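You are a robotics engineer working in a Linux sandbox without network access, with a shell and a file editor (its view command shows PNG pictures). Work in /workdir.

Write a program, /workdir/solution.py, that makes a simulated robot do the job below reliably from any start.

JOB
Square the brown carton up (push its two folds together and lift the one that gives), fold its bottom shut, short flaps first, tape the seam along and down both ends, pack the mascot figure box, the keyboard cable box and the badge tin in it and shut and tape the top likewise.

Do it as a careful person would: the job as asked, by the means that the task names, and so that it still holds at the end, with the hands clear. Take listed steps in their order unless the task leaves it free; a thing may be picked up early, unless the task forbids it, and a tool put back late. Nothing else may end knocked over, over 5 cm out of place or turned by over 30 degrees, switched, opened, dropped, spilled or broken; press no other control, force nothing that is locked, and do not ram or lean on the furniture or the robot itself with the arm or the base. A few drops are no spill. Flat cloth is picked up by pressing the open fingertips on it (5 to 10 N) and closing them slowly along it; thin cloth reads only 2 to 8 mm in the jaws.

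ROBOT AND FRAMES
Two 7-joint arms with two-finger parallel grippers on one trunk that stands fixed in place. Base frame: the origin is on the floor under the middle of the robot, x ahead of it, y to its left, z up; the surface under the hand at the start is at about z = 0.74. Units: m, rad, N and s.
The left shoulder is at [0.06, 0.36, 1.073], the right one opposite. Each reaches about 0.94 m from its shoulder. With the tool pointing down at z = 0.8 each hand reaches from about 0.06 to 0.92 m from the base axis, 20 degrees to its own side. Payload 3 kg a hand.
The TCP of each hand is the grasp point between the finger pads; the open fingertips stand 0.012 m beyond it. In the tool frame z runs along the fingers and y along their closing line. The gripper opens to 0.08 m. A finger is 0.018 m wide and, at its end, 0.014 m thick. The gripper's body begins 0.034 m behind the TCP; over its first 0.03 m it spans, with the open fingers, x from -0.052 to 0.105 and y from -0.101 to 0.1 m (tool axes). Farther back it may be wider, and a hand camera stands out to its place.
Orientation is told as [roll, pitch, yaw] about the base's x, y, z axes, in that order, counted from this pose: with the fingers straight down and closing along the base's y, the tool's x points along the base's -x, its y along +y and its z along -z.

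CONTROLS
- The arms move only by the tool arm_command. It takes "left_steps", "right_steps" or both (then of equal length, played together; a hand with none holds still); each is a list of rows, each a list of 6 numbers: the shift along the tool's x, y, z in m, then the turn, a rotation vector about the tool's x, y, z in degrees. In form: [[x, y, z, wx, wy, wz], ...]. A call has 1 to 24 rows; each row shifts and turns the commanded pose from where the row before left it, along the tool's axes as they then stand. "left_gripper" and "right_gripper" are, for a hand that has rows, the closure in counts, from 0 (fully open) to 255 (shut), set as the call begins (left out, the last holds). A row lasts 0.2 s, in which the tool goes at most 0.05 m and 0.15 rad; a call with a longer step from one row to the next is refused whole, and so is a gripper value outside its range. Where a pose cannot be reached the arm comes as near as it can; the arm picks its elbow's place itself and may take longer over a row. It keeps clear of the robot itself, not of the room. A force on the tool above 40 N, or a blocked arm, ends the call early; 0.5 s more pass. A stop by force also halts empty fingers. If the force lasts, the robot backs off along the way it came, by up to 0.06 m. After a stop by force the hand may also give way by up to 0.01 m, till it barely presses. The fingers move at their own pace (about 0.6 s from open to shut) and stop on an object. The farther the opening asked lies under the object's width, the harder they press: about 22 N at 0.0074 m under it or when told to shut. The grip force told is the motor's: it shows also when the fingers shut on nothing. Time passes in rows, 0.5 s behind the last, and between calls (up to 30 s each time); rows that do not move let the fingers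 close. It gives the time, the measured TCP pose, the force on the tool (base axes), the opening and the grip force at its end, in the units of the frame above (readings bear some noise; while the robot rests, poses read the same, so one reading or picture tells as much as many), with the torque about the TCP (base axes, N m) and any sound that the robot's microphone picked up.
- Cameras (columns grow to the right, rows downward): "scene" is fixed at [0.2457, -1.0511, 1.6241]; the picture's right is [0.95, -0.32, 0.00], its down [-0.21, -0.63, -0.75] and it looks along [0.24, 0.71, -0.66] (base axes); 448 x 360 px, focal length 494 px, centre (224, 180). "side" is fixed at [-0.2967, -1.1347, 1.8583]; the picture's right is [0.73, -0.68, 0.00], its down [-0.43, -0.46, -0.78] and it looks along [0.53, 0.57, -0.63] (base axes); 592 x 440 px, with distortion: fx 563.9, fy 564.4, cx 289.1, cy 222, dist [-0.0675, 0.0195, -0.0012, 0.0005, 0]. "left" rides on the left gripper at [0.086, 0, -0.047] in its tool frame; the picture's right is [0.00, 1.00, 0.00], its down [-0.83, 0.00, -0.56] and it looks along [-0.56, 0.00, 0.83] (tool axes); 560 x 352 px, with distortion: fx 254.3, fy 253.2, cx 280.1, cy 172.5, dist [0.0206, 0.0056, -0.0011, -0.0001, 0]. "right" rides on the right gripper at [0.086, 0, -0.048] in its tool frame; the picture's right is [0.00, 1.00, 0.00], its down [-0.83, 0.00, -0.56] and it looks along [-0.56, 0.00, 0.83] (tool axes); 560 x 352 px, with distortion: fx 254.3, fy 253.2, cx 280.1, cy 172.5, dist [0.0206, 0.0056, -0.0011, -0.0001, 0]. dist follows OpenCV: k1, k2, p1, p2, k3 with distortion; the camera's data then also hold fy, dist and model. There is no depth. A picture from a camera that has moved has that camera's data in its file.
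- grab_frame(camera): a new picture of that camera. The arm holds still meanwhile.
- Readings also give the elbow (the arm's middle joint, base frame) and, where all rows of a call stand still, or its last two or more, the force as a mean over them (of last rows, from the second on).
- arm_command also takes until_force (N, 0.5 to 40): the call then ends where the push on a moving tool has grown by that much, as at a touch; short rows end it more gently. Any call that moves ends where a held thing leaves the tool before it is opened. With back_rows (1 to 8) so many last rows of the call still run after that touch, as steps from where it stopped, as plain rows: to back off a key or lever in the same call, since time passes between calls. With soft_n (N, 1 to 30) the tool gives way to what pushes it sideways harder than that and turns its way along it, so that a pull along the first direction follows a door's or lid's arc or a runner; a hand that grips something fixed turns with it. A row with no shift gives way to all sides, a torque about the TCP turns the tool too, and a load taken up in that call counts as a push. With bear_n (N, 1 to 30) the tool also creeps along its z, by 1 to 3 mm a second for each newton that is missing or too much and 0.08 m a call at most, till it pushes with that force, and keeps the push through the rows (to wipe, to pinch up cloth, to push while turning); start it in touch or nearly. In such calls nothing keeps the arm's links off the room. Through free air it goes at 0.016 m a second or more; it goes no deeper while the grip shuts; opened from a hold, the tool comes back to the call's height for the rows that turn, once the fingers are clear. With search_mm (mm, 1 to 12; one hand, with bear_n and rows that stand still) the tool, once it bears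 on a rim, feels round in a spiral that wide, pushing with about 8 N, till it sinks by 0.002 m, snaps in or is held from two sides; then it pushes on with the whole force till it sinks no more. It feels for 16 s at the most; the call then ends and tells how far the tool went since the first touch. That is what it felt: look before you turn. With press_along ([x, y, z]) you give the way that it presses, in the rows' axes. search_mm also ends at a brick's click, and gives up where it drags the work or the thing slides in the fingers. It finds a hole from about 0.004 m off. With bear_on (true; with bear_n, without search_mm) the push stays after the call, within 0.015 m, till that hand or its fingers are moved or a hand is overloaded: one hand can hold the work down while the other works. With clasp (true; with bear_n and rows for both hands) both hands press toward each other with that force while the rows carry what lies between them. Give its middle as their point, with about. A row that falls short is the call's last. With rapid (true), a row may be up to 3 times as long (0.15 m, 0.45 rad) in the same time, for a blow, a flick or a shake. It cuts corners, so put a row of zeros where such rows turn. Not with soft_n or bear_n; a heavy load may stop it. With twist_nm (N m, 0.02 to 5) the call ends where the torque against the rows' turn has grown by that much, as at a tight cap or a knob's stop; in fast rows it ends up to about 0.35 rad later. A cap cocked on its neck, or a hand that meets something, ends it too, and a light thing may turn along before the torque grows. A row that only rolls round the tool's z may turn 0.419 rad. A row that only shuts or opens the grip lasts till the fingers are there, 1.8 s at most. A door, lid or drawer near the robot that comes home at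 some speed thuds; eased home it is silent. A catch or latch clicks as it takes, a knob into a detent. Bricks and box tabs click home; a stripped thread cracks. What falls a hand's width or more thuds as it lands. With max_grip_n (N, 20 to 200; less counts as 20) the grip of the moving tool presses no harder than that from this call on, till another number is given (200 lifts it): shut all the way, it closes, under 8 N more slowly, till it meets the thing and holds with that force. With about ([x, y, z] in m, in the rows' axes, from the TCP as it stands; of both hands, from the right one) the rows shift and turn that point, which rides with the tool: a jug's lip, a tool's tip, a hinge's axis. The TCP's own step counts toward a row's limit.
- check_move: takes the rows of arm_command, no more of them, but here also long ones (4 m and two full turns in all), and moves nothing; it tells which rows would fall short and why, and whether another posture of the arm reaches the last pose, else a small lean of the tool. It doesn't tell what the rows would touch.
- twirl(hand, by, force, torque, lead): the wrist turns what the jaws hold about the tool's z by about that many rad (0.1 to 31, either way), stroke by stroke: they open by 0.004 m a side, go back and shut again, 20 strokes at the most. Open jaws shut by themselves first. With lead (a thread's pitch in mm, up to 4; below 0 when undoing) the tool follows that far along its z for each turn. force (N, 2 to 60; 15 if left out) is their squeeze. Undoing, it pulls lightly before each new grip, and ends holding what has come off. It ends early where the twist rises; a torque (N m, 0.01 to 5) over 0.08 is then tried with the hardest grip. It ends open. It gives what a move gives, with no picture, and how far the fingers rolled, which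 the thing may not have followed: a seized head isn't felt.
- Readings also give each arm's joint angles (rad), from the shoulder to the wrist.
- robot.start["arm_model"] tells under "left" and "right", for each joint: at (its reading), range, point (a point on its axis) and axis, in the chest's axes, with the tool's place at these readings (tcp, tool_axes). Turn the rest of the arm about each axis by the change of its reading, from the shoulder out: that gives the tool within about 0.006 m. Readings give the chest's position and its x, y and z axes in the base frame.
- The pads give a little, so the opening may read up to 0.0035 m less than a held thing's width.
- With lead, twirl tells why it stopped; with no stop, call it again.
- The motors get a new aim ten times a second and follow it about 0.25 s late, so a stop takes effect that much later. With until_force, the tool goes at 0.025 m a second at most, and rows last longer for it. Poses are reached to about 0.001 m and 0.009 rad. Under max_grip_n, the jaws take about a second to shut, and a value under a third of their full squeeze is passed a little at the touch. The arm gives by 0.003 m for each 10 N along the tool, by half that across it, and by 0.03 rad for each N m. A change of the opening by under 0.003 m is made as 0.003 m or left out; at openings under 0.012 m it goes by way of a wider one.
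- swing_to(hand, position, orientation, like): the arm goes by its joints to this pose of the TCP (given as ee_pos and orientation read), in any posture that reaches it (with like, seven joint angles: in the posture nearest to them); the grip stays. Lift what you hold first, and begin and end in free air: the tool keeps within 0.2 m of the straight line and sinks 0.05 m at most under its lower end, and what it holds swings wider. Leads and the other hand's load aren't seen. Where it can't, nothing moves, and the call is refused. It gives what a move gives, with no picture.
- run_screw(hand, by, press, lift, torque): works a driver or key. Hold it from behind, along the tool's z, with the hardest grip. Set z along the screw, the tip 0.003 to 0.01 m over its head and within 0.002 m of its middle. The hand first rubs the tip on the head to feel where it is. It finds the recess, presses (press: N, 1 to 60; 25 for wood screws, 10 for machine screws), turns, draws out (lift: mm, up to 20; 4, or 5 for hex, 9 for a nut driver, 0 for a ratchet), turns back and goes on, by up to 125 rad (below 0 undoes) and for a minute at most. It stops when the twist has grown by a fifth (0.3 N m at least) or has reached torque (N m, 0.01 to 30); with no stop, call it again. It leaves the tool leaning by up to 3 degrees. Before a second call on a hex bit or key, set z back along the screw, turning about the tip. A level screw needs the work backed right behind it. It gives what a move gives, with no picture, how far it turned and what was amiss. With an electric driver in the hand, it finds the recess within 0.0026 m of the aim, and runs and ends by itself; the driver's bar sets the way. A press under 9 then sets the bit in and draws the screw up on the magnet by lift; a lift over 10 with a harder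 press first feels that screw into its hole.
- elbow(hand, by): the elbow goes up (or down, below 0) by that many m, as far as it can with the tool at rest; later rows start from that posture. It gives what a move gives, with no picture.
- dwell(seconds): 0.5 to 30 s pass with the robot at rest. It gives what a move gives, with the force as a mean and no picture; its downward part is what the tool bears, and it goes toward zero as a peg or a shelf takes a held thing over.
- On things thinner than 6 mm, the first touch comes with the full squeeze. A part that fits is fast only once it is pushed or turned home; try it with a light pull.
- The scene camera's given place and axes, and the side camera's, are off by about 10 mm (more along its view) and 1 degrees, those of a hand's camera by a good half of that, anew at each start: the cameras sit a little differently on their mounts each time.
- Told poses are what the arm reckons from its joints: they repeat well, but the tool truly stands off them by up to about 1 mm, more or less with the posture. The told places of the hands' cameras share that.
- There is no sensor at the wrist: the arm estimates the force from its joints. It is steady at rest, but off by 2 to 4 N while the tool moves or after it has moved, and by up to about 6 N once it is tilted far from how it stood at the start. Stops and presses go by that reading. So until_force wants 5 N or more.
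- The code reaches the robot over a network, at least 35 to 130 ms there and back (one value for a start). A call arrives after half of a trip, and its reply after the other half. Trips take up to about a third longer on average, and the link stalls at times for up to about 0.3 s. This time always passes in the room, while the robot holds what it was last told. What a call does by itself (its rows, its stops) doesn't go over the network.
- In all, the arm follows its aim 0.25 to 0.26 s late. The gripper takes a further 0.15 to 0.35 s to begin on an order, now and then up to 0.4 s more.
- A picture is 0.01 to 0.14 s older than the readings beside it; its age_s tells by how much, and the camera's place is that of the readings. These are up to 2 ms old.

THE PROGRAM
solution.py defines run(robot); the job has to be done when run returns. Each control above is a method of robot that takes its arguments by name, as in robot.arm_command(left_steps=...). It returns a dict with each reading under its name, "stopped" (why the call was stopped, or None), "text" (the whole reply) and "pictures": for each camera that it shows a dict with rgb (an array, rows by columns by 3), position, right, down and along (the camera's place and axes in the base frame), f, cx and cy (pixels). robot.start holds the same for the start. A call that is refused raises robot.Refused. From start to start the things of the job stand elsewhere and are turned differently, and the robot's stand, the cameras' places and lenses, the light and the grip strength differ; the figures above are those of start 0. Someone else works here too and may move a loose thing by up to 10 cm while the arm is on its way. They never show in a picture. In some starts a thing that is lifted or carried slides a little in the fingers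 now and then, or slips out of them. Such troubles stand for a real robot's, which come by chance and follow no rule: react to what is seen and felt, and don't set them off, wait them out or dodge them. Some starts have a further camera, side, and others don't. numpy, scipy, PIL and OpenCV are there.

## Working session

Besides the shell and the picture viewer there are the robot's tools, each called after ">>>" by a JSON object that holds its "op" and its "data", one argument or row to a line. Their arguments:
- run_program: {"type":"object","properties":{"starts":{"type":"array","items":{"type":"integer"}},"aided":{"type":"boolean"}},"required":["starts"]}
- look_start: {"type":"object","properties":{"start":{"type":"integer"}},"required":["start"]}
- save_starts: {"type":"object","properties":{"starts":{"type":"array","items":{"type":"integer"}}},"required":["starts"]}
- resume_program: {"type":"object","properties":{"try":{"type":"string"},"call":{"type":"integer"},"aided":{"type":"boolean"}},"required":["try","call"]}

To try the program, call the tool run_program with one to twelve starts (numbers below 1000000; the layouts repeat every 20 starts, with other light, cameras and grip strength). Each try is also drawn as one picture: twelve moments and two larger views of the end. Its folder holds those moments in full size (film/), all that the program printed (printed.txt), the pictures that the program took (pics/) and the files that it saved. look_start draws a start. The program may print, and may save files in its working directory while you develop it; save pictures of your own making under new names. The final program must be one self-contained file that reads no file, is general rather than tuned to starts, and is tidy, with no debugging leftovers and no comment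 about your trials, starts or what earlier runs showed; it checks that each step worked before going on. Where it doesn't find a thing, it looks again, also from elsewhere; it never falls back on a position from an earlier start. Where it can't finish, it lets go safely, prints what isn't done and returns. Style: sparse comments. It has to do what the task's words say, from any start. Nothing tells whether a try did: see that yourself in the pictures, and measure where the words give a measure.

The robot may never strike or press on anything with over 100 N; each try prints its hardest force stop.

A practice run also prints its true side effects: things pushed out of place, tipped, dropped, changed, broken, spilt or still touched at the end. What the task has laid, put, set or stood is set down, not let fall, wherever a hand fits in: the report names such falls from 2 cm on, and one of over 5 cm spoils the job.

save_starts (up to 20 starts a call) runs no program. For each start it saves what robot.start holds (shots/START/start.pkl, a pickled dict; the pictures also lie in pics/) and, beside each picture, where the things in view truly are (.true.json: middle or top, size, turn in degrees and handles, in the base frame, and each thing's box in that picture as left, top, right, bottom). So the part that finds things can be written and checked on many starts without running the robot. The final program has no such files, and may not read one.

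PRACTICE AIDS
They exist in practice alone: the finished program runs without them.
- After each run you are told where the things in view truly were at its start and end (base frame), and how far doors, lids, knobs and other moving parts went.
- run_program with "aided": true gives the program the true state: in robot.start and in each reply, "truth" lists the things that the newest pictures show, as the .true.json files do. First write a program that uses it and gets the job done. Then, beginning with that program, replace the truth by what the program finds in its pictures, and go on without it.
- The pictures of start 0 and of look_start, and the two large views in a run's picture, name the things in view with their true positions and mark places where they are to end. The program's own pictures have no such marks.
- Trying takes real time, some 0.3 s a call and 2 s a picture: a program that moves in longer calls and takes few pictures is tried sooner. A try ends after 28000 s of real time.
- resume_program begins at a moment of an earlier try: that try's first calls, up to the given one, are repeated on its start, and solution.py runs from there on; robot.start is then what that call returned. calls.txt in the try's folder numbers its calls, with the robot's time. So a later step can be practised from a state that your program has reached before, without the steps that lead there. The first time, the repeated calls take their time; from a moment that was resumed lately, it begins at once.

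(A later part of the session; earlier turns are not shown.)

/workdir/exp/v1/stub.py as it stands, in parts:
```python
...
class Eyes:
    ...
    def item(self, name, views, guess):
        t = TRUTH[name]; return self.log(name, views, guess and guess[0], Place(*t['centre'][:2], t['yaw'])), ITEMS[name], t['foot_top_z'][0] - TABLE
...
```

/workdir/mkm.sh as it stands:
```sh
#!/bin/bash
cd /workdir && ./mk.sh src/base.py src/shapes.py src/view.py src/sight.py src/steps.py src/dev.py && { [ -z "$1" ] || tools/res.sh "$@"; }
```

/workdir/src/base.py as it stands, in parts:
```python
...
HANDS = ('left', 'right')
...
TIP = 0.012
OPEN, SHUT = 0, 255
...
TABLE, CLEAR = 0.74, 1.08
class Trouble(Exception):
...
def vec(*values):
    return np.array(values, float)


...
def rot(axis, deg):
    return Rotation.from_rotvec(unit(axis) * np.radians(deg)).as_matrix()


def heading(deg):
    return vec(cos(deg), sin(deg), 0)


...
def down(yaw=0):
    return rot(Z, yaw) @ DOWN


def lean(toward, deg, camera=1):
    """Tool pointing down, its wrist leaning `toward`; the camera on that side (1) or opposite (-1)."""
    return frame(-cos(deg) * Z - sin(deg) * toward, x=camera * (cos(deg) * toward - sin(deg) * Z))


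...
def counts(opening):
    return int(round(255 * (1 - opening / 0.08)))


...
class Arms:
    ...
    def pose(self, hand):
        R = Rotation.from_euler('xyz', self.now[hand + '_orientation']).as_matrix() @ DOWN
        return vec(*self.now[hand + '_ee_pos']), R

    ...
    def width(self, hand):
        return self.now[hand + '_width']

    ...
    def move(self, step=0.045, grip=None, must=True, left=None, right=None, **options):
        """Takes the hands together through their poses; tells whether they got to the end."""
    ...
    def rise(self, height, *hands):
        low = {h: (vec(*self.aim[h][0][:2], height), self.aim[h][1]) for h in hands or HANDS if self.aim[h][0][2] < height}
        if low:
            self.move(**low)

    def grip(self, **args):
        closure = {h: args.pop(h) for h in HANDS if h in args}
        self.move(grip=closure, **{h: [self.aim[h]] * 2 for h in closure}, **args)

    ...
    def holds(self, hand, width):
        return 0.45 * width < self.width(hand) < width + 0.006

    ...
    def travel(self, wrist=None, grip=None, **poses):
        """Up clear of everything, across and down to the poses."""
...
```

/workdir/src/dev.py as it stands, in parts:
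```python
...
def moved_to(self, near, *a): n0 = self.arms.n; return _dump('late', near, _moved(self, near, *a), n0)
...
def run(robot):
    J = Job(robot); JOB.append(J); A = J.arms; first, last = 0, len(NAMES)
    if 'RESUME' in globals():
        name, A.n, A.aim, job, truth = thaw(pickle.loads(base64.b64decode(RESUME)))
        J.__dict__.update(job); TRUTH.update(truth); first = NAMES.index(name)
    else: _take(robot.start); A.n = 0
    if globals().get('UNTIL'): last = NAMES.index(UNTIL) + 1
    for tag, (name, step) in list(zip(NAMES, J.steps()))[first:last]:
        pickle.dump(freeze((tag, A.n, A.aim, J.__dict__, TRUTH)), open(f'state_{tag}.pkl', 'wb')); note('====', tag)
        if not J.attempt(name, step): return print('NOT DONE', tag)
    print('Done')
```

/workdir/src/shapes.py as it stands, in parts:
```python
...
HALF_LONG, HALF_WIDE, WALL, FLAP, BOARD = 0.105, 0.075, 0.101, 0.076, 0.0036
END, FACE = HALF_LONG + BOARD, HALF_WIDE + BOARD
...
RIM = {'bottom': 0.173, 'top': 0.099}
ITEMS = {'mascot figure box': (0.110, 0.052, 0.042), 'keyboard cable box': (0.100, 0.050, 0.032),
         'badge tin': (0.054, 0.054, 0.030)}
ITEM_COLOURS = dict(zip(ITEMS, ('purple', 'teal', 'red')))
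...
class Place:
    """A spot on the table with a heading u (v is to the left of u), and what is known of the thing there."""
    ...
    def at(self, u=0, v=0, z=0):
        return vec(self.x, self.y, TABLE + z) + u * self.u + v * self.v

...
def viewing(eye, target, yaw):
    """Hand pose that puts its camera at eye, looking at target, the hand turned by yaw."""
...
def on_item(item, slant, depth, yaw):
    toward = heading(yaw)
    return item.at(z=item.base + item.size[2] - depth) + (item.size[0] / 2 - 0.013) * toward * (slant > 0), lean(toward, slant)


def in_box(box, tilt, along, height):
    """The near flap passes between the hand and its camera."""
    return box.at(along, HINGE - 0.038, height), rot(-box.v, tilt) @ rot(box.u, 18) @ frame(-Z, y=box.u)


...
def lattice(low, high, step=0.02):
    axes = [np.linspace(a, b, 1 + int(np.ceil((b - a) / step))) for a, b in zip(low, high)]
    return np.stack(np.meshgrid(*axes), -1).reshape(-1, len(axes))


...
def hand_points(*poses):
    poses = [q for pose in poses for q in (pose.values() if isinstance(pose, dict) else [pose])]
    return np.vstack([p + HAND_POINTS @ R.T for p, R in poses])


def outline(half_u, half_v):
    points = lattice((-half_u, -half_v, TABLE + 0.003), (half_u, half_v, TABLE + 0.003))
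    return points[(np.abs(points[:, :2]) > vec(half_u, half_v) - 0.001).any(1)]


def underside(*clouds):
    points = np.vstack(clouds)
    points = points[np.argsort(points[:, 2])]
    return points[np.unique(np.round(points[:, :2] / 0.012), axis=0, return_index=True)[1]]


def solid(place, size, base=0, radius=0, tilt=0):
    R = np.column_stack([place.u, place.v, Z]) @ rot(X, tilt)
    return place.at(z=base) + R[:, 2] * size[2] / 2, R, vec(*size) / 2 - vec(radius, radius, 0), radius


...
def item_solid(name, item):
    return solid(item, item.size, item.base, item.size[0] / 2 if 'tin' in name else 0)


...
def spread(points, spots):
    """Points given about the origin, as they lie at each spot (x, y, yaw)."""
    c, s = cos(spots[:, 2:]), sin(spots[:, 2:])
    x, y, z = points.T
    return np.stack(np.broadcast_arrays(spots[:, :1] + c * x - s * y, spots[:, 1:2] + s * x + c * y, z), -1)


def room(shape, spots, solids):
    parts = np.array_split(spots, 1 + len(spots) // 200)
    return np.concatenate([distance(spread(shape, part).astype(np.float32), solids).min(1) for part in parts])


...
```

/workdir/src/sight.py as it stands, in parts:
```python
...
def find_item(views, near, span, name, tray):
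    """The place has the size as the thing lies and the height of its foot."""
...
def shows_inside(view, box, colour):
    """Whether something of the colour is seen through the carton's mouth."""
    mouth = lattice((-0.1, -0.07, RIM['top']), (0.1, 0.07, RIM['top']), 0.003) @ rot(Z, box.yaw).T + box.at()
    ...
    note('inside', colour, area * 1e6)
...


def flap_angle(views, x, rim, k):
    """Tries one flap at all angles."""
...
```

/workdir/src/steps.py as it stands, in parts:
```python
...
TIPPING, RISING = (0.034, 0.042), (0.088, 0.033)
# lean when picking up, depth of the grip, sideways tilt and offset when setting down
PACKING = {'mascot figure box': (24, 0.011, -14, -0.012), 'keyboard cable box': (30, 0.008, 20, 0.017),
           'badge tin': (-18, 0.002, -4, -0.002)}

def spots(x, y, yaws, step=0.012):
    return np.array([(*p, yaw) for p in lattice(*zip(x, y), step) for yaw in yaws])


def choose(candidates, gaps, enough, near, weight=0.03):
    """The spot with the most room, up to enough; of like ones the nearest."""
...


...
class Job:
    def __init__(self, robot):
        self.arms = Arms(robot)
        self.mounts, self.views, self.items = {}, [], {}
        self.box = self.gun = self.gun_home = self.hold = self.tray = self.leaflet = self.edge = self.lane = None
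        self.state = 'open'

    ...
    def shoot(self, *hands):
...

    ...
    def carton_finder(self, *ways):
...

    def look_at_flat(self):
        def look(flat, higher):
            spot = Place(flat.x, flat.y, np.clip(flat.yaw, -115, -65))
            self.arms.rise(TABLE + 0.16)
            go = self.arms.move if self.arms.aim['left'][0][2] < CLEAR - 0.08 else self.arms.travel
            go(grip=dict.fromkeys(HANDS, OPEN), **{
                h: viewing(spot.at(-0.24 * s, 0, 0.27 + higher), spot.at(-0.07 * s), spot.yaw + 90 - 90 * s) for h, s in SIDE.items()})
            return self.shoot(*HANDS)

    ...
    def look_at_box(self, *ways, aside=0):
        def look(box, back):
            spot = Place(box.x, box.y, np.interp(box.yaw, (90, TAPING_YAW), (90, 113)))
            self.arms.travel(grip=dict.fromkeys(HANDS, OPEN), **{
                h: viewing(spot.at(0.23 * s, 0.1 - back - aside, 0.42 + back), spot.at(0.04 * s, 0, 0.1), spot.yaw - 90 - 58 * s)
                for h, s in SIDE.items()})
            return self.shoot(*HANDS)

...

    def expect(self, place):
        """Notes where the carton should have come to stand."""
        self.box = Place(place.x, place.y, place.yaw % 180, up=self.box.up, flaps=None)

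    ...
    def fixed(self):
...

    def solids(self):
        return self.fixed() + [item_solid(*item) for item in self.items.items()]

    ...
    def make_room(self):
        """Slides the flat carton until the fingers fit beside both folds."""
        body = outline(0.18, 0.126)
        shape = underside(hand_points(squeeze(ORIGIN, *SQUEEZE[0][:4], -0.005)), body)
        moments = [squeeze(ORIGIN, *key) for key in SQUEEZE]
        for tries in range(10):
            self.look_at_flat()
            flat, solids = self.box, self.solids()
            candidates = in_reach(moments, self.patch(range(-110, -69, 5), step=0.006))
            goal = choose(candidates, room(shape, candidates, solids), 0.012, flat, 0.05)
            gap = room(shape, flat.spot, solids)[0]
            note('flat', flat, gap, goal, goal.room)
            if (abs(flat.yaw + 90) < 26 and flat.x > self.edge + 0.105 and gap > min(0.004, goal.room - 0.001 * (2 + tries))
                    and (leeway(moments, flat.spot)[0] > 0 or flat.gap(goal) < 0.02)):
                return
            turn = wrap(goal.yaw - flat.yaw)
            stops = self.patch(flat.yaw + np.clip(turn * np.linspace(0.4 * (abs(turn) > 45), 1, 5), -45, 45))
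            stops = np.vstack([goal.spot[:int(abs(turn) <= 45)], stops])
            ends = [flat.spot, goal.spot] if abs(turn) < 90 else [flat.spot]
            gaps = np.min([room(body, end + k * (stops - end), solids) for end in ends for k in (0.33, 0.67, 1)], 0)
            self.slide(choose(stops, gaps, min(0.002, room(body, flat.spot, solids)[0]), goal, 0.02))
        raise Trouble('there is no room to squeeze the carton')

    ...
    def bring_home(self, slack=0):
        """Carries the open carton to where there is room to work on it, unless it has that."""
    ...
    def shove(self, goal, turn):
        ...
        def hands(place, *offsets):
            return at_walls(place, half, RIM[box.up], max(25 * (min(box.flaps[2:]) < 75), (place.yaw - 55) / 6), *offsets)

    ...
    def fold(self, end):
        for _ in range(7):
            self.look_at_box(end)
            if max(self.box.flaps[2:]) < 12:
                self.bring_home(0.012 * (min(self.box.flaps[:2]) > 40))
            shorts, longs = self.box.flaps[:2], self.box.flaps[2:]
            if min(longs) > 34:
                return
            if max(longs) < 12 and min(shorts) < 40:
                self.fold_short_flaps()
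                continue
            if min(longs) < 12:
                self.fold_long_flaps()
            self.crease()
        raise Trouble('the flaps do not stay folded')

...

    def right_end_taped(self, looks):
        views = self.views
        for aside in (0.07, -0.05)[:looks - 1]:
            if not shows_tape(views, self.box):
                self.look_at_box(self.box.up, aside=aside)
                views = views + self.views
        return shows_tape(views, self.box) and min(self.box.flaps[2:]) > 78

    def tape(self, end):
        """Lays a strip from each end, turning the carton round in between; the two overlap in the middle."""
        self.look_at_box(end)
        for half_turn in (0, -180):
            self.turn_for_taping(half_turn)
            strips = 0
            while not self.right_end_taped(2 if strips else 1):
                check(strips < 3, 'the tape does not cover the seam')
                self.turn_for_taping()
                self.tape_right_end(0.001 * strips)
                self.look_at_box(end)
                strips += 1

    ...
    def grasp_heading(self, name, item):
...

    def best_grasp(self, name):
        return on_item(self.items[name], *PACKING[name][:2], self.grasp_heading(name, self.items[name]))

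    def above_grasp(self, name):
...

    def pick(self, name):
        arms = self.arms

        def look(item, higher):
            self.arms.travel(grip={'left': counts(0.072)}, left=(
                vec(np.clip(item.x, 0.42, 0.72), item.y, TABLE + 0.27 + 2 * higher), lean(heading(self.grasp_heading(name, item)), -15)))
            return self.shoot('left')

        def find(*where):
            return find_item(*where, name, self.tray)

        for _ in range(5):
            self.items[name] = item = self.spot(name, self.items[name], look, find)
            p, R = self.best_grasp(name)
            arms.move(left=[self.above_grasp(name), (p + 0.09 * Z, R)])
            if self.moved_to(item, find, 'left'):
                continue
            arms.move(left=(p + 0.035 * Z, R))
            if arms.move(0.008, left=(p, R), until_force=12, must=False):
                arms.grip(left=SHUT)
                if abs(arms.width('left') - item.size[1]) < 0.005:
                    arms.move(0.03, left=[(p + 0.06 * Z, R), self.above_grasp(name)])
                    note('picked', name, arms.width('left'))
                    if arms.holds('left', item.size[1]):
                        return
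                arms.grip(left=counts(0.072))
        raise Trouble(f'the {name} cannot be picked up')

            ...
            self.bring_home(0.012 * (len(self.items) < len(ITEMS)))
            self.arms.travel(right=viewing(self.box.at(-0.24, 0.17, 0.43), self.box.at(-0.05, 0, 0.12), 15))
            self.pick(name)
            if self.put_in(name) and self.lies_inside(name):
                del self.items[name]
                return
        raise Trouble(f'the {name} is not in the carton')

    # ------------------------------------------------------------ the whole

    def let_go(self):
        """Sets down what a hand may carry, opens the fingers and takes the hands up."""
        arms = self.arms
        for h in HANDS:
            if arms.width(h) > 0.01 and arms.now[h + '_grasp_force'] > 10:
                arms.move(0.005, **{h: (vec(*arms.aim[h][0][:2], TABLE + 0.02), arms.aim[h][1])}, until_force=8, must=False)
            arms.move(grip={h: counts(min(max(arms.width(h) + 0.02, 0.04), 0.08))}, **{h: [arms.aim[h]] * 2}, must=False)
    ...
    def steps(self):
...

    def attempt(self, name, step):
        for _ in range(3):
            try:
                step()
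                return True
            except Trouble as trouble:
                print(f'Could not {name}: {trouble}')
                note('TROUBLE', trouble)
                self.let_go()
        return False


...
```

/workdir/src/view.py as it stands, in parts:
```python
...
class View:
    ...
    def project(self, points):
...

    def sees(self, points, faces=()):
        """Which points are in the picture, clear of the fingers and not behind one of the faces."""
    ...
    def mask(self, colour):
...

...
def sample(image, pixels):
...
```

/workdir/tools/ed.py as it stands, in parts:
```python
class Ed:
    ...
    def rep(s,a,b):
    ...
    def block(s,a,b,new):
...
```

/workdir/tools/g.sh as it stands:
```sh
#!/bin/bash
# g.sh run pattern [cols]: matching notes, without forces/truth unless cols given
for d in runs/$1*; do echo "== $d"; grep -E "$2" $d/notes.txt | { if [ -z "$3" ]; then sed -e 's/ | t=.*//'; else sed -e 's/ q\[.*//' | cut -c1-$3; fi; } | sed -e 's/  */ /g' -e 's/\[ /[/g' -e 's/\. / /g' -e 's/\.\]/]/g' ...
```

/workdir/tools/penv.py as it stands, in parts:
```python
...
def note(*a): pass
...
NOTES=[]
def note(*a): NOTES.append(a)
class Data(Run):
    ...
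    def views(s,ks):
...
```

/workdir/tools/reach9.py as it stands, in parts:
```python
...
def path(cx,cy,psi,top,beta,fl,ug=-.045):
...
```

```bash
cd /workdir && cat > /tmp/e.py <<'EOF'
import sys; sys.path.insert(0,'tools')
from ed import Ed
with Ed('src/sight.py') as e:
    e.block('def shows_inside(','def flap_angle(','''def shows_inside(colour, views, box):
    """Whether something of the colour is seen through the carton's mouth."""
    mouth = lattice((-0.1, -0.07, RIM['top']), (0.1, 0.07, RIM['top']), 0.003) @ rot(Z, box.yaw).T + box.at()
    area = max((sample(view.mask(colour), view.project(mouth)) * view.sees(mouth)).sum() for view in views) * 0.003 ** 2
    note('inside', colour, area * 1e6)
    return area > 0.0002


''')
EOF
python3 /tmp/e.py; cat tools/ed.py; cat > /tmp/a.py <<'EOF'
exec(open('tools/penv.py').read())
for d in sorted(glob.glob('runs/073*')):
    R=Data(os.path.basename(d)); out=[]; prev=None
    for kind,n0,n1,near,f in R.looks:
        if kind=='carton' and f['up']=='top' and max(f['flaps'])<20:
            V=R.views([k for k in R.files if n0<k<=n1][-2:]); NOTES.clear()
            for c in ('purple','teal','red'): shows_inside(c,V,Place(f['x'],f['y'],f['yaw']))
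            out.append(f'{n1}:'+','.join(str(int(n[2])) for n in NOTES))
    print(d[9:],*out)
EOF
python3 /tmp/a.py
```

```text
class Ed:
    def __init__(s,f): s.f=f; s.s=open(f).read()
    def rep(s,a,b):
        assert a in s.s,a
        s.s=s.s.replace(a,b); return s
    def block(s,a,b,new):
        i=s.s.index(a); j=s.s.index(b,i+1) if b else len(s.s); s.s=s.s[:i]+new+s.s[j:]; return s
    def __enter__(s): return s
    def __exit__(s,t,*a):
        if t is None: open(s.f,'w').write(s.s)
start20 316:0,0,0 319:0,0,0 334:0,0,0 354:0,0,0 380:5098,0,0 400:5135,0,0 426:3510,1832,0 456:2518,1042,1627 529:2551,1039,1646 602:2558,1053,1668
start22 290:0,0,0 293:0,0,0 308:0,0,0 334:3290,0,0 360:3867,1729,0 390:2177,546,1822
start27 305:0,0,0 308:0,0,0 323:0,0,0 349:5787,0,0 375:3295,1833,0 405:2094,660,1552 478:2125,649,1491 551:2132,632,1599
start30 279:0,0,4 282:0,0,0 308:3020,0,0 334:3032,2777,0 364:1860,1012,1894 437:1911,1000,1902 510:1867,999,1885
start35 341:0,0,0 344:0,0,0 359:0,0,0 409:0,0,0 459:0,0,0
start36 293:0,0,0 296:0,0,0 311:0,0,0 337:4206,0,0 371:3074,1987,0 401:1289,733,1722 474:1270,762,1785 547:1278,723,1765
```

```bash
cd /workdir && cat > /tmp/e.py <<'EOF'
import sys; sys.path.insert(0,'tools')
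from ed import Ed
with Ed('src/shapes.py') as e:
    e.rep("(item.size[0] / 2 - 0.013) * toward","(item.size[0] / 2 - 0.008) * toward")
with Ed('src/steps.py') as e:
    e.block("# lean when picking up,","\n\ndef spots(",'''# lean and depth of the grip; tilt, offset and the least height of the hand at which the thing touches down in the carton
GRASPS = dict(zip(ITEMS, ((24, 0.009), (31, 0.005), (-18, 0.002))))
SETTINGS = dict(zip(ITEMS, ((-14, -0.012, 0.092), (18, 0.017, 0.0935), (-4, -0.002, 0))))
''')
    e.rep("self.mounts, self.views, self.items = {}, [], {}","self.mounts, self.views, self.items, self.lifted = {}, [], {}, []")
    e.rep('''            self.arms.rise(TABLE + 0.16)
            go = self.arms.move if self.arms.aim['left'][0][2] < CLEAR - 0.08 else self.arms.travel
            go(grip=dict.fromkeys(HANDS, OPEN), **{''','''            self.arms.travel(grip=dict.fromkeys(HANDS, OPEN), **{''')
    e.rep("for end in ends for k in (0.33, 0.67, 1)], 0)","for end in ends for k in np.linspace(0.15, 1, 7)], 0)")
    e.rep('''    def expect(self, place):''','''    def confirm(self, test, looks=3):
        """Tries a test on the last pictures of the carton, then on ones from other places."""
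        views = self.views
        for aside in (0.07, -0.05)[:looks - 1]:
            if not test(views, self.box):
                self.look_at_box(self.box.up, aside=aside)
                views = views + self.views
        return test(views, self.box)

    def expect(self, place):''')
    e.rep("max(25 * (min(box.flaps[2:]) < 75), (place.yaw - 55) / 6)","max(25 * (self.state != 'shut'), (place.yaw - 55) / 6)")
    e.rep("            if min(longs) > 34:\n","            if self.state == 'ajar' and min(longs) > 20:\n")
    e.block("    def right_end_taped(","    def tape(","")
    e.rep("while not self.right_end_taped(2 if strips else 1):","while not self.confirm(shows_tape, 2 if strips else 1):")
    e.rep("*PACKING[name][:2], self.grasp","*GRASPS[name], self.grasp")
    e.block("    def pick(self, name):","    # ------------------------------------------------------------ the whole",'''    def drag_clear(self, name):
        """Drags a thing away from what stands where the fingers have to go; tells whether that was needed."""
        item, (p, R) = self.items[name], self.best_grasp(name)
        here = Place(item.x, item.y, 0)
        shape = underside(hand_points((p, R)), p + lattice((-0.009, -0.05, 0), (0.009, 0.05, TIP)) @ R.T,
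                          spread(outline(*vec(*item.size[:2]) / 2), item.spot)[0] + 0.015 * Z) - vec(item.x, item.y, 0)
        others = [solid(self.box, (2 * END, 2 * FACE, RIM['top'] + FLAP))] + self.solids(name)
        candidates = spots(item.x + vec(-0.04, 0.04), item.y + vec(-0.04, 0.04), (0,), 0.008)
        goal = choose(candidates, room(shape, candidates, others), 0.008, here, 0.1)
        note('drag', room(shape, here.spot, others)[0], goal, goal.room)
        if room(shape, here.spot, others)[0] > min(0.001, goal.room - 0.004):
            return False
        top = item.base + item.size[2]
        self.arms.move(grip={'left': counts(0.016)}, left=[(here.at(z=top + z), down(-90)) for z in (0.2, 0.03)])
        self.arms.move(0.005, must=False, left=[(spot.at(z=top + TIP + z), down(-90))
                                                for spot, z in ((here, -0.003), (goal, -0.003), (goal, 0.01))])
        return True

    def pick(self, name):
        arms = self.arms

        def look(item, higher):
            self.arms.travel(grip={'left': counts(0.072)}, left=(
                vec(np.clip(item.x, 0.42, 0.72), item.y, TABLE + 0.27 + 2 * higher), lean(heading(self.grasp_heading(name, item)), -15)))
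            return self.shoot('left')

        def find(*where):
            return find_item(*where, name, self.tray)

        for _ in range(6):
            self.items[name] = item = self.spot(name, self.items[name], look, find)
            if self.drag_clear(name):
                continue
            p, R = self.best_grasp(name)
            arms.move(left=[self.above_grasp(name), (p + 0.09 * Z, R)])
            if self.moved_to(item, find, 'left'):
                continue
            arms.move(left=(p + 0.035 * Z, R))
            if arms.move(0.008, left=(p, R), until_force=12, must=False):
                arms.grip(left=SHUT)
                if abs(arms.width('left') - item.size[1]) < 0.005:
                    arms.move(0.03, left=[(p + 0.06 * Z, R), self.above_grasp(name)], must=False)
                    note('picked', name, arms.width('left'))
                    if arms.holds('left', item.size[1]):
                        return self.lifted.append(name)
                arms.grip(left=counts(0.072))
        raise Trouble(f'the {name} cannot be picked up')

    def put_in(self, name):
        """Lowers what the left hand holds into the carton until it touches; puts it back if it does not get down."""
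        arms, (tilt, along, least) = self.arms, SETTINGS[name]
        for _ in range(3):
            self.box = self.moved_to(self.box, self.carton_finder('top'), 'right') or self.box
            way = [(arms.aim['left'][0], down(-60))] * int(arms.aim['left'][0][1] > self.box.y + 0.1)
            arms.move(left=way + [in_box(self.box, tilt, along, height) for height in (0.27, 0.23)], must=False)
            if not arms.holds('left', self.items[name].size[1]):
                return
            arms.move(0.005, left=in_box(self.box, tilt, along, 0.07), until_force=7, must=False)
            height = arms.pose('left')[0][2] - TABLE
            note('placed', name, (arms.pose('left')[0] - self.box.at()) * 1000)
            if least * (self.lifted.count(name) < 3) < height < 0.115:
                arms.grip(left=counts(0.068))
                return arms.move(0.025, left=in_box(self.box, tilt, along, 0.26))
            arms.move(0.025, left=in_box(self.box, tilt, along, 0.27))
            if height < 0.115:
                break
        p, R = self.best_grasp(name)
        arms.move(left=[(self.above_grasp(name)[0], down(-60)), self.above_grasp(name), (p + 0.06 * Z, R), (p + 0.03 * Z, R)])
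        arms.move(0.005, left=(p - 0.01 * Z, R), until_force=7, must=False)
        arms.grip(left=counts(0.072))

    def pack(self, name):
        for _ in range(5):
            self.look_at_box('top')
            if name in self.lifted and self.confirm(partial(shows_inside, ITEM_COLOURS[name]), 2):
                return self.items.pop(name)
            self.bring_home(0.012 * (len(self.items) < len(ITEMS)))
            self.arms.travel(right=viewing(self.box.at(-0.24, 0.17, 0.43), self.box.at(-0.05, 0, 0.12), 15))
            self.pick(name)
            self.put_in(name)
        raise Trouble(f'the {name} is not in the carton')

''')
    e.rep('''    def solids(self):
        return self.fixed() + [item_solid(*item) for item in self.items.items()]''','''    def solids(self, but=None):
        return self.fixed() + [item_solid(name, item) for name, item in self.items.items() if name != but]''')
    e.rep('''    def attempt(self, name, step):
        for _ in range(3):''','''    def attempt(self, name, step):
        for _ in range(4):''')
with Ed('src/dev.py') as e:
    e.rep("        J.__dict__.update(job);","        J.__dict__.update(job);")
EOF
python3 /tmp/e.py; ./mkm.sh; cat tools/mm.sh tools/res.sh; V=0 tools/mm.sh 0 15 2>&1 | tail -20 | cut -c1-160
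```

```text
#!/bin/bash
# mm.sh starts...: mock on two cores, flags merged (V=0 hides the plans)
cd /workdir; a=(); b=(); i=0; for s in "$@"; do if ((i++%2)); then b+=($s); else a+=($s); fi; done
export OMP_NUM_THREADS=1 OPENBLAS_NUM_THREADS=1
J=0 python3 tools/mock.py ${M:-exp/m2.py} ${a[@]} > /tmp/a 2>&1 & J=1 python3 tools/mock.py ${M:-exp/m2.py} ${b[@]} > /tmp/b 2>&1; wait; cat /tmp/a /tmp/b | cut -c1-300
python3 - <<'P'
import pickle,re
F={}
for j in (0,1):
    for k,v in pickle.load(open(f'/tmp/flags{j}.pkl','rb')).items(): F.setdefault(k,[]).extend(v)
for k,v in sorted(F.items()):
    w=min(v); print(k,sorted({x[1] for x in v}),f'{w[0]:.3f} S{w[1]}',re.sub(r' +',' ',w[2]).replace('[ ','['))
P
#!/bin/bash
# res.sh RUN STAGE [UNTIL]: appends the saved state to solution.py, prints the call to resume from
python3 - "$@" <<'P'
import sys,glob,pickle,base64
f=sorted(glob.glob(f'runs/{sys.argv[1]}*/state_{sys.argv[2]}.pkl'))[-1]; b=open(f,'rb').read()
open('solution.py','a').write(f"\nRESUME = {base64.b64encode(b)!r}\nUNTIL = {(sys.argv[3:] or [None])[0]!r}\n"); print(f.split('/')[1], 'call', pickle.loads(b)[1])
P
Done
Done
carry:267<bring_home:286 arms [0] -0.002 S0 [1.11 0.49 -0.05 1.67 0.03 0.98 -0.5 ] [-0.36 -0.36 -0.02 2.43 -0.01 1.07 -0.72]
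fold_long_flaps:356<fold:389 arms [0, 15] -0.008 S0 [1.17 0.37 -0.45 2.15 2.29 0.92 -0.04] [0.26 -0.57 -0.15 2.53 -0.09 1.18 0.14]
look_at_box:117<bring_home:287 arms [0] -0.002 S0 [1.09 0.39 -0.03 1.51 0.01 1.24 -0.49] [-0.36 -0.36 -0.02 2.43 -0.01 1.07 -0.72]
look_at_box:117<square_up:256 swing l [0] -0.016 S0 dev0.10 sink0.06 gap0.15 [-0.06 0.99 0.74 1.18 0.72 2.04 -0.42]->[0.82 0.04 -0.02 1.91 0.03 1.21 -0.25]
look_at_flat:107<make_room:181 arms [15] -0.014 S15 [0.86 0.15 0.18 1.86 -0.03 1.14 -0.52] [-0.21 -0.8 0.21 2.74 0.16 1.2 -1.69]
look_at_flat:107<make_room:181 r q4 [15] 0.095 S15 [-0.18 0.01 0.2 2.99 -0.02 0.14 -1.53]->[-0.21 -0.8 0.21 2.74 0.16 1.2 -1.69] [0.37 -0.35 1.08]
look_at_flat:107<make_room:181 swing l [15] -0.014 S15 dev0.00 sink0.00 gap-0.01 [0.86 0.15 0.18 1.86 -0.03 1.14 -0.52]->[0.83 -0.04 0.26 2.08 0.01 1.13 -0.05]
shove:303<turn:316 arms [0] -0.005 S0 [0.39 0.98 0.67 1.19 -0.6 1.16 -1.49] [-0.26 -0.15 0.49 2.76 0.15 0.52 -0.48]
slide:204<make_room:195 r q4 [15] 0.102 S15 [-0.06 -0.34 0.07 2.84 -0. 0.63 -1.89]->[-0.04 -0.21 0.17 3. 0.11 0.35 -1.54] [0.37 -0.33 0.86]
```

>>> {"op": "run_program", "data": {
  "starts": [20,35,21,23,24,25,26,28,29,31],
  "aided": true
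}}

```text
start 20: the program ran to its end; ended at 1176 s after 712 calls; force stops 0; side effects: none; picture: runs/074_start20/film.png
truly, at the start (base frame, m): brown carton middle [0.515, -0.175, 0.742], turned -90.0 degrees; mascot figure box middle [0.445, 0.006, 0.767], turned 174.0 degrees; brown carton inside top [0.47, -0.175, 0.818], turned -90.0 degrees; keyboard cable box middle [0.461, 0.1, 0.762], turned 170.0 degrees; badge tin middle [0.477, 0.194, 0.761], turned 170.0 degrees; brown carton back bottom flap middle [0.426, -0.325, 0.751], turned to 0.0 degrees (shut 90.0, open 0.0); brown carton back wall middle [0.515, -0.325, 0.751], turned to 178.0 degrees (shut 90.0, open 0.0); brown carton right wall middle [0.515, -0.355, 0.744], turned to 2.0 degrees (shut 90.0, open 0.0); brown carton back top flap middle [0.604, -0.325, 0.751], turned to 0.0 degrees (shut 90.0, open 0.0); brown carton front bottom flap middle [0.426, -0.175, 0.742], turned to 0.0 degrees (shut 90.0, open 0.0); red tape gun middle [0.535, -0.525, 0.769], turned 10.0 degrees; brown carton left bottom flap middle [0.43, -0.145, 0.748], turned to 0.0 degrees (shut 90.0, open 0.0); brown carton left wall middle [0.515, -0.145, 0.748], turned to 2.0 degrees (shut 90.0, open 0.0); brown carton front top flap middle [0.604, -0.175, 0.742], turned to 0.0 degrees (shut 90.0, open 0.0); brown carton left top flap middle [0.6, -0.145, 0.748], turned to 0.0 degrees (shut 90.0, open 0.0); purple lead middle [0.655, 0.295, 0.743]
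truly, at the end (base frame, m): brown carton middle [0.565, -0.169, 0.792], turned -57.0 degrees; mascot figure box middle [0.502, -0.184, 0.767], turned -147.0 degrees; brown carton inside top [0.501, -0.211, 0.748], turned -57.0 degrees; keyboard cable box middle [0.539, -0.24, 0.772], turned -144.0 degrees; badge tin middle [0.533, -0.192, 0.801], turned 77.0 degrees; red tape gun middle [0.536, -0.526, 0.769], turned 10.0 degrees; brown carton right top flap middle [0.538, -0.269, 0.839], turned to 90.0 degrees (shut 90.0, open 0.0); prize board middle [0.461, 0.1, 0.743], turned 170.0 degrees; brown carton back top flap middle [0.468, -0.232, 0.843], turned to 90.3 degrees (shut 90.0, open 0.0); brown carton right wall middle [0.559, -0.301, 0.792], turned to 89.8 degrees (shut 90.0, open 0.0); brown carton back wall middle [0.436, -0.253, 0.792], turned to 90.2 degrees (shut 90.0, open 0.0); brown carton front top flap middle [0.533, -0.19, 0.843], turned to 90.3 degrees (shut 90.0, open 0.0); purple lead middle [0.655, 0.295, 0.743]; brown carton left top flap middle [0.463, -0.154, 0.839], turned to 90.0 degrees (shut 90.0, open 0.0); purple plug middle [0.634, 0.434, 0.745], turned 0.0 degrees; brown carton back bottom flap middle [0.468, -0.232, 0.742], turned to 90.0 degrees (shut 90.0, open 0.0)
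truly, parts that move: brown carton back bottom flap turns from 90 (shut) to 0 (open) degrees: 0 at the start, 0 to 90.3 on the way, 90 at the end; brown carton back wall turns from 90 (shut) to 0 (open) degrees: 178 at the start, 45 to 178 on the way, 90.2 at the end; brown carton right wall turns from 90 (shut) to 0 (open) degrees: 2 at the start, 2 to 135 on the way, 89.8 at the end; brown carton back top flap turns from 90 (shut) to 0 (open) degrees: 0 at the start, -1.3 to 90.3 on the way, 90.3 at the end; brown carton front bottom flap turns from 90 (shut) to 0 (open) degrees: 0 at the start, -2.1 to 90.3 on the way, 90 at the end; brown carton left bottom flap turns from 90 (shut) to 0 (open) degrees: 0 at the start, 0 to 121.6 on the way, 89.7 at the end; brown carton left wall turns from 90 (shut) to 0 (open) degrees: 2 at the start, 2 to 135 on the way, 89.8 at the end; brown carton front top flap turns from 90 (shut) to 0 (open) degrees: 0 at the start, -2.1 to 90.3 on the way, 90.3 at the end
Done

start 35: the program ran to its end; ended at 1082 s after 679 calls; force stops 0; side effects: none; picture: runs/074_start35/film.png
truly, at the start (base frame, m): brown carton middle [0.398, -0.161, 0.742], turned -6.0 degrees; mascot figure box middle [0.406, 0.229, 0.767], turned 11.0 degrees; brown carton inside top [0.393, -0.206, 0.818], turned -6.0 degrees; keyboard cable box middle [0.419, 0.135, 0.762], turned 7.0 degrees; badge tin middle [0.431, 0.04, 0.761], turned 7.0 degrees; field recorder middle [0.78, 0.185, 0.77], turned -90.0 degrees; red tape gun middle [0.43, -0.49, 0.769], turned -1.0 degrees; brown carton back bottom flap middle [0.538, -0.266, 0.751], turned to 0.0 degrees (shut 90.0, open 0.0); blue lead middle [0.634, 0.295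, 0.743]; brown carton front bottom flap middle [0.389, -0.25, 0.742], turned to 0.0 degrees (shut 90.0, open 0.0); brown carton left bottom flap middle [0.359, -0.243, 0.748], turned to 0.0 degrees (shut 90.0, open 0.0); headphone amp middle [0.78, 0.315, 0.777], turned -90.0 degrees; purple lead middle [0.555, 0.295, 0.743]; brown carton back wall middle [0.547, -0.178, 0.751], turned to 178.0 degrees (shut 90.0, open 0.0); brown carton left wall middle [0.368, -0.158, 0.748], turned to 2.0 degrees (shut 90.0, open 0.0); prize board middle [0.419, 0.135, 0.743], turned 7.0 degrees
truly, at the end (base frame, m): brown carton middle [0.428, -0.225, 0.792], turned 123.0 degrees; mascot figure box middle [0.49, -0.212, 0.767], turned -147.0 degrees; brown carton inside top [0.492, -0.183, 0.748], turned 123.0 degrees; keyboard cable box middle [0.455, -0.167, 0.763], turned -147.0 degrees; badge tin middle [0.449, -0.191, 0.798], turned 92.0 degrees; red tape gun middle [0.438, -0.503, 0.769], turned -1.0 degrees; prize board middle [0.42, 0.135, 0.743], turned 8.0 degrees; purple lead middle [0.555, 0.295, 0.743]; brown carton left top flap middle [0.529, -0.241, 0.839], turned to 89.9 degrees (shut 90.0, open 0.0); brown carton left wall middle [0.55, -0.273, 0.792], turned to 89.9 degrees (shut 90.0, open 0.0); brown carton front top flap middle [0.46, -0.204, 0.843], turned to 90.2 degrees (shut 90.0, open 0.0); purple plug middle [0.534, 0.435, 0.745], turned 0.0 degrees; blue lead middle [0.634, 0.295, 0.743]; purple t-shirt middle [0.663, -0.711, 0.784], its own corners (two of the hem, then the upper outer ends) [[0.655, -0.618, 0.743], [0.681, -0.722, 0.742], [0.534, -0.631, 0.752], [0.722, -0.643, 0.741]], the middle of its top edge [0.631, -0.822, 0.745], 12%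 lying open; purple plug middle [0.576, 0.435, 0.745], turned 0.0 degrees; blue plug middle [0.614, 0.445, 0.747], turned 0.0 degrees
truly, parts that move: brown carton back bottom flap turns from 90 (shut) to 0 (open) degrees: 0 at the start, -0.2 to 90.3 on the way, 89.9 at the end; brown carton front bottom flap turns from 90 (shut) to 0 (open) degrees: 0 at the start, -2.2 to 90.3 on the way, 90 at the end; brown carton left bottom flap turns from 90 (shut) to 0 (open) degrees: 0 at the start, 0 to 120.5 on the way, 89.7 at the end; brown carton back wall turns from 90 (shut) to 0 (open) degrees: 178 at the start, 45 to 178 on the way, 90.1 at the end; brown carton left wall turns from 90 (shut) to 0 (open) degrees: 2 at the start, 2 to 135 on the way, 89.9 at the end; brown carton back top flap turns from 90 (shut) to 0 (open) degrees: 0 at the start, -0.5 to 90.3 on the way, 90.2 at the end; brown carton right top flap turns from 90 (shut) to 0 (open) degrees: -0 at the start, -0.3 to 112.1 on the way, 89.9 at the end; brown carton front top flap turns from 90 (shut) to 0 (open) degrees: 0 at the start, -2.1 to 90.3 on the way, 90.2 at the end
Could not tape the top: stopped in row 4 (right hand): the held thing left the tool; the commanded pose is now the measured one
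Done

start 21: the program ran to its end; ended at 916 s after 560 calls; force stops 0; side effects: none; picture: runs/074_start21/film.png
truly, at the start (base frame, m): brown carton middle [0.544, -0.041, 0.742], turned -106.0 degrees; mascot figure box middle [0.609, 0.194, 0.767], turned 95.0 degrees; brown carton inside top [0.501, -0.029, 0.818], turned -106.0 degrees; keyboard cable box middle [0.704, 0.196, 0.762], turned 91.0 degrees; badge tin middle [0.799, 0.199, 0.761], turned 91.0 degrees; brown carton back top flap middle [0.588, -0.209, 0.751], turned to 0.0 degrees (shut 90.0, open 0.0); brown carton right top flap middle [0.576, -0.237, 0.744], turned to -0.0 degrees (shut 90.0, open 0.0); brown carton back wall middle [0.503, -0.185, 0.751], turned to 178.0 degrees (shut 90.0, open 0.0); brown carton right wall middle [0.494, -0.214, 0.744], turned to 2.0 degrees (shut 90.0, open 0.0); prize board middle [0.704, 0.196, 0.743], turned 91.0 degrees; brown carton front top flap middle [0.629, -0.065, 0.742], turned to 0.0 degrees (shut 90.0, open 0.0); brown carton back bottom flap middle [0.417, -0.161, 0.751], turned to 0.0 degrees (shut 90.0, open 0.0); brown carton left top flap middle [0.634, -0.035, 0.748], turned to 0.0 degrees (shut 90.0, open 0.0); brown carton right bottom flap middle [0.413, -0.191, 0.744], turned to -0.0 degrees (shut 90.0, open 0.0); red tape gun middle [0.617, -0.411, 0.769], turned 13.0 degrees; purple lead middle [0.705, 0.395, 0.743]
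truly, at the end (base frame, m): brown carton middle [0.591, -0.031, 0.792], turned -57.0 degrees; mascot figure box middle [0.527, -0.045, 0.767], turned 33.0 degrees; brown carton inside top [0.527, -0.074, 0.748], turned -57.0 degrees; keyboard cable box middle [0.563, -0.091, 0.763], turned 30.0 degrees; badge tin middle [0.573, -0.067, 0.798], turned 98.0 degrees; brown carton left top flap middle [0.489, -0.016, 0.839], turned to 90.0 degrees (shut 90.0, open 0.0); brown carton left wall middle [0.468, 0.016, 0.792], turned to 89.9 degrees (shut 90.0, open 0.0); red tape gun middle [0.618, -0.41, 0.769], turned 13.0 degrees; brown carton front top flap middle [0.559, -0.052, 0.843], turned to 90.3 degrees (shut 90.0, open 0.0); brown carton back top flap middle [0.494, -0.095, 0.843], turned to 90.3 degrees (shut 90.0, open 0.0); brown carton left bottom flap middle [0.489, -0.016, 0.745], turned to 89.7 degrees (shut 90.0, open 0.0); prize board middle [0.704, 0.196, 0.743], turned 91.0 degrees
truly, parts that move: brown carton back top flap turns from 90 (shut) to 0 (open) degrees: 0 at the start, -0.7 to 90.3 on the way, 90.3 at the end; brown carton right top flap turns from 90 (shut) to 0 (open) degrees: -0 at the start, -0.5 to 111.4 on the way, 90 at the end; brown carton back wall turns from 90 (shut) to 0 (open) degrees: 178 at the start, 45 to 178 on the way, 90.1 at the end; brown carton right wall turns from 90 (shut) to 0 (open) degrees: 2 at the start, 2 to 135 on the way, 89.9 at the end; brown carton front top flap turns from 90 (shut) to 0 (open) degrees: 0 at the start, -2.1 to 90.3 on the way, 90.3 at the end; brown carton back bottom flap turns from 90 (shut) to 0 (open) degrees: 0 at the start, 0 to 90.3 on the way, 90 at the end; brown carton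 left top flap turns from 90 (shut) to 0 (open) degrees: 0 at the start, -3.5 to 118.8 on the way, 90 at the end; brown carton right bottom flap turns from 90 (shut) to 0 (open) degrees: -0 at the start, -0 to 120.3 on the way, 89.7 at the end
Done

start 23: the program ran to its end; ended at 1102 s after 676 calls; force stops 0; side effects: none; picture: runs/074_start23/film.png
truly, at the start (base frame, m): brown carton middle [0.493, -0.116, 0.742], turned -69.0 degrees; mascot figure box middle [0.609, 0.123, 0.767], turned -84.0 degrees; brown carton inside top [0.451, -0.132, 0.818], turned -69.0 degrees; keyboard cable box middle [0.514, 0.12, 0.762], turned -88.0 degrees; badge tin middle [0.419, 0.117, 0.761], turned -88.0 degrees; brown carton back wall middle [0.546, -0.256, 0.751], turned to 178.0 degrees (shut 90.0, open 0.0); brown carton back bottom flap middle [0.463, -0.288, 0.751], turned to 0.0 degrees (shut 90.0, open 0.0); brown carton back top flap middle [0.629, -0.224, 0.751], turned to 0.0 degrees (shut 90.0, open 0.0); red tape gun middle [0.556, -0.465, 0.769], turned 6.0 degrees; prize board middle [0.514, 0.12, 0.743], turned -88.0 degrees; brown carton front bottom flap middle [0.41, -0.148, 0.742], turned to 0.0 degrees (shut 90.0, open 0.0); brown carton left wall middle [0.482, -0.088, 0.748], turned to 2.0 degrees (shut 90.0, open 0.0); brown carton front top flap middle [0.576, -0.084, 0.742], turned to 0.0 degrees (shut 90.0, open 0.0); brown carton left bottom flap middle [0.403, -0.119, 0.748], turned to 0.0 degrees (shut 90.0, open 0.0); brown carton left top flap middle [0.561, -0.058, 0.748], turned to 0.0 degrees (shut 90.0, open 0.0); purple lead middle [0.655, 0.345, 0.743]
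truly, at the end (base frame, m): brown carton middle [0.565, -0.097, 0.792], turned -57.0 degrees; mascot figure box middle [0.502, -0.111, 0.767], turned -147.0 degrees; brown carton inside top [0.501, -0.139, 0.748], turned -57.0 degrees; keyboard cable box middle [0.537, -0.157, 0.763], turned -149.0 degrees; badge tin middle [0.536, -0.12, 0.801], turned 174.0 degrees; red tape gun middle [0.675, -0.467, 0.796], turned 125.0 degrees; purple lead middle [0.655, 0.345, 0.743]; purple t-shirt middle [0.763, -0.661, 0.782], its own corners (two of the hem, then the upper outer ends) [[0.753, -0.563, 0.745], [0.781, -0.672, 0.742], [0.633, -0.582, 0.752], [0.822, -0.593, 0.741]], the middle of its top edge [0.731, -0.772, 0.745], 12% lying open
truly, parts that move: brown carton back wall turns from 90 (shut) to 0 (open) degrees: 178 at the start, 45 to 178 on the way, 90.1 at the end; brown carton back bottom flap turns from 90 (shut) to 0 (open) degrees: 0 at the start, 0 to 90.3 on the way, 90 at the end; brown carton back top flap turns from 90 (shut) to 0 (open) degrees: 0 at the start, -0.3 to 90.3 on the way, 90.2 at the end; brown carton front bottom flap turns from 90 (shut) to 0 (open) degrees: 0 at the start, -2.1 to 90.3 on the way, 90 at the end; brown carton left wall turns from 90 (shut) to 0 (open) degrees: 2 at the start, 2 to 135 on the way, 89.9 at the end; brown carton front top flap turns from 90 (shut) to 0 (open) degrees: 0 at the start, -2 to 90.3 on the way, 90.2 at the end; brown carton left bottom flap turns from 90 (shut) to 0 (open) degrees: 0 at the start, 0 to 118.9 on the way, 89.7 at the end; brown carton left top flap turns from 90 (shut) to 0 (open) degrees: 0 at the start, -3.4 to 121.5 on the way, 89.9 at the end
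Could not tape the top: right hand out of reach, approached as far as the arm can
Could not tape the top: right hand out of reach, approached as far as the arm can
Could not tape the top: right hand out of reach, approached as far as the arm can
Could not tape the top: the tape gun is not seen
NOT DONE tapeT

start 24: the program ran to its end; ended at 640 s after 398 calls; force stops 4, the hardest at 46 N; side effects: none; picture: runs/074_start24/film.png
truly, at the start (base frame, m): brown carton middle [0.409, -0.116, 0.742], turned -87.0 degrees; mascot figure box middle [0.512, 0.142, 0.767], turned -83.0 degrees; brown carton inside top [0.364, -0.118, 0.818], turned -87.0 degrees; keyboard cable box middle [0.417, 0.137, 0.762], turned -87.0 degrees; badge tin middle [0.323, 0.131, 0.761], turned -87.0 degrees; prize board middle [0.417, 0.137, 0.743], turned -87.0 degrees; brown carton back top flap middle [0.506, -0.26, 0.751], turned to 0.0 degrees (shut 90.0, open 0.0); brown carton back wall middle [0.418, -0.265, 0.751], turned to 178.0 degrees (shut 90.0, open 0.0); brown carton right top flap middle [0.504, -0.29, 0.744], turned to -0.0 degrees (shut 90.0, open 0.0); brown carton right wall middle [0.419, -0.295, 0.744], turned to 2.0 degrees (shut 90.0, open 0.0); brown carton front top flap middle [0.497, -0.11, 0.742], turned to 0.0 degrees (shut 90.0, open 0.0); brown carton back bottom flap middle [0.329, -0.27, 0.751], turned to 0.0 degrees (shut 90.0, open 0.0); brown carton left top flap middle [0.492, -0.08, 0.748], turned to 0.0 degrees (shut 90.0, open 0.0); purple lead middle [0.555, 0.345, 0.743]; brown carton right bottom flap middle [0.334, -0.3, 0.744], turned to -0.0 degrees (shut 90.0, open 0.0); red tape gun middle [0.43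, -0.448, 0.769], turned 7.0 degrees
truly, at the end (base frame, m): brown carton middle [0.536, -0.061, 0.866], turned 123.0 degrees; mascot figure box middle [0.517, 0.147, 0.767], turned -81.0 degrees; brown carton inside top [0.472, -0.102, 0.911], turned 123.0 degrees; keyboard cable box middle [0.417, 0.137, 0.762], turned -87.0 degrees; badge tin middle [0.323, 0.131, 0.761], turned -87.0 degrees; brown carton right bottom flap middle [0.434, -0.045, 0.913], turned to 90.0 degrees (shut 90.0, open 0.0); brown carton front bottom flap middle [0.504, -0.081, 0.917], turned to 90.3 degrees (shut 90.0, open 0.0); brown carton back bottom flap middle [0.439, -0.123, 0.917], turned to 90.3 degrees (shut 90.0, open 0.0); brown carton right wall middle [0.414, -0.013, 0.866], turned to 90.0 degrees (shut 90.0, open 0.0); brown carton left bottom flap middle [0.509, -0.16, 0.913], turned to 90.0 degrees (shut 90.0, open 0.0); brown carton back wall middle [0.407, -0.144, 0.866], turned to 90.0 degrees (shut 90.0, open 0.0); brown carton left wall middle [0.529, -0.192, 0.866], turned to 90.0 degrees (shut 90.0, open 0.0); brown carton right top flap middle [0.414, -0.013, 0.782], turned to 0.0 degrees (shut 90.0, open 0.0); red tape gun middle [0.432, -0.455, 0.769], turned 5.0 degrees; brown carton front top flap middle [0.536, -0.061, 0.778], turned to 0.7 degrees (shut 90.0, open 0.0); brown carton back top flap middle [0.407, -0.144, 0.778], turned to -0.7 degrees (shut 90.0, open 0.0)
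truly, parts that move: brown carton back top flap turns from 90 (shut) to 0 (open) degrees: 0 at the start, -1.2 to 1.3 on the way, -0.7 at the end; brown carton back wall turns from 90 (shut) to 0 (open) degrees: 178 at the start, 45 to 178 on the way, 90 at the end; brown carton right top flap turns from 90 (shut) to 0 (open) degrees: -0 at the start, -0 to -0 on the way, 0 at the end; brown carton right wall turns from 90 (shut) to 0 (open) degrees: 2 at the start, 2 to 135 on the way, 90 at the end; brown carton front top flap turns from 90 (shut) to 0 (open) degrees: 0 at the start, 0 to 1.7 on the way, 0.7 at the end; brown carton back bottom flap turns from 90 (shut) to 0 (open) degrees: 0 at the start, -0.3 to 90.3 on the way, 90.3 at the end; brown carton left top flap turns from 90 (shut) to 0 (open) degrees: 0 at the start, 0 to 0 on the way, 0 at the end; brown carton right bottom flap turns from 90 (shut) to 0 (open) degrees: -0 at the start, -0 to 121.2 on the way, 90 at the end
Could not tape the bottom: stopped in row 11 (right hand): the force on the tool passed its limit at 43 N (the readings are from after the stop); the commanded pose is now the measured one
Could not tape the bottom: stopped in row 11 (right hand): the force on the tool passed its limit at 44 N (the readings are from after the stop); the commanded pose is now the measured one
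Could not tape the bottom: stopped in row 10 (right hand): the force on the tool passed its limit at 46 N (the readings are from after the stop); the commanded pose is now the measured one
Could not tape the bottom: stopped in row 10 (right hand): the force on the tool passed its limit at 43 N (the readings are from after the stop); the commanded pose is now the measured one
NOT DONE tapeB

start 25: the program ran to its end; ended at 973 s after 590 calls; force stops 0; side effects: none; picture: runs/074_start25/film.png
truly, at the start (base frame, m): brown carton middle [0.443, -0.136, 0.742], turned -101.0 degrees; mascot figure box middle [0.405, 0.078, 0.767], turned -158.0 degrees; brown carton inside top [0.399, -0.127, 0.818], turned -101.0 degrees; keyboard cable box middle [0.376, 0.168, 0.762], turned -162.0 degrees; badge tin middle [0.347, 0.259, 0.761], turned -162.0 degrees; carton leaflet middle [0.765, -0.214, 0.873], turned -87.0 degrees; purple lead middle [0.555, 0.345, 0.743]; blue lead middle [0.634, 0.345, 0.743]; prize board middle [0.376, 0.168, 0.743], turned -162.0 degrees; brown carton back top flap middle [0.502, -0.3, 0.751], turned to 0.0 degrees (shut 90.0, open 0.0); field recorder middle [0.78, 0.235, 0.77], turned -90.0 degrees; red tape gun middle [0.47, -0.485, 0.769], turned 4.0 degrees; brown carton back wall middle [0.414, -0.283, 0.751], turned to 178.0 degrees (shut 90.0, open 0.0); brown carton front top flap middle [0.53, -0.153, 0.742], turned to 0.0 degrees (shut 90.0, open 0.0); brown carton right wall middle [0.409, -0.313, 0.744], turned to 2.0 degrees (shut 90.0, open 0.0); headphone amp middle [0.78, 0.365, 0.777], turned -90.0 degrees
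truly, at the end (base frame, m): brown carton middle [0.528, -0.084, 0.792], turned -57.0 degrees; mascot figure box middle [0.465, -0.097, 0.767], turned -147.0 degrees; brown carton inside top [0.463, -0.125, 0.748], turned -57.0 degrees; keyboard cable box middle [0.499, -0.142, 0.763], turned -149.0 degrees; badge tin middle [0.507, -0.116, 0.798], turned 95.0 degrees; red tape gun middle [0.471, -0.484, 0.769], turned 4.0 degrees; prize board middle [0.377, 0.175, 0.743], turned -161.0 degrees; purple lead middle [0.555, 0.345, 0.743]; purple t-shirt middle [0.663, -0.661, 0.784], its own corners (two of the hem, then the upper outer ends) [[0.655, -0.568, 0.743], [0.681, -0.672, 0.742], [0.534, -0.581, 0.752], [0.722, -0.593, 0.741]], the middle of its top edge [0.631, -0.772, 0.745], 12% lying open; brown carton left top flap middle [0.426, -0.068, 0.839], turned to 90.0 degrees (shut 90.0, open 0.0); brown carton left wall middle [0.405, -0.036, 0.792], turned to 89.9 degrees (shut 90.0, open 0.0); blue lead middle [0.634, 0.345, 0.743]; brown carton right top flap middle [0.5, -0.183, 0.839], turned to 90.0 degrees (shut 90.0, open 0.0); brown carton right wall middle [0.521, -0.215, 0.792], turned to 89.9 degrees (shut 90.0, open 0.0); purple plug middle [0.534, 0.485, 0.745], turned 0.0 degrees; brown carton front top flap middle [0.496, -0.104, 0.843], turned to 90.3 degrees (shut 90.0, open 0.0)
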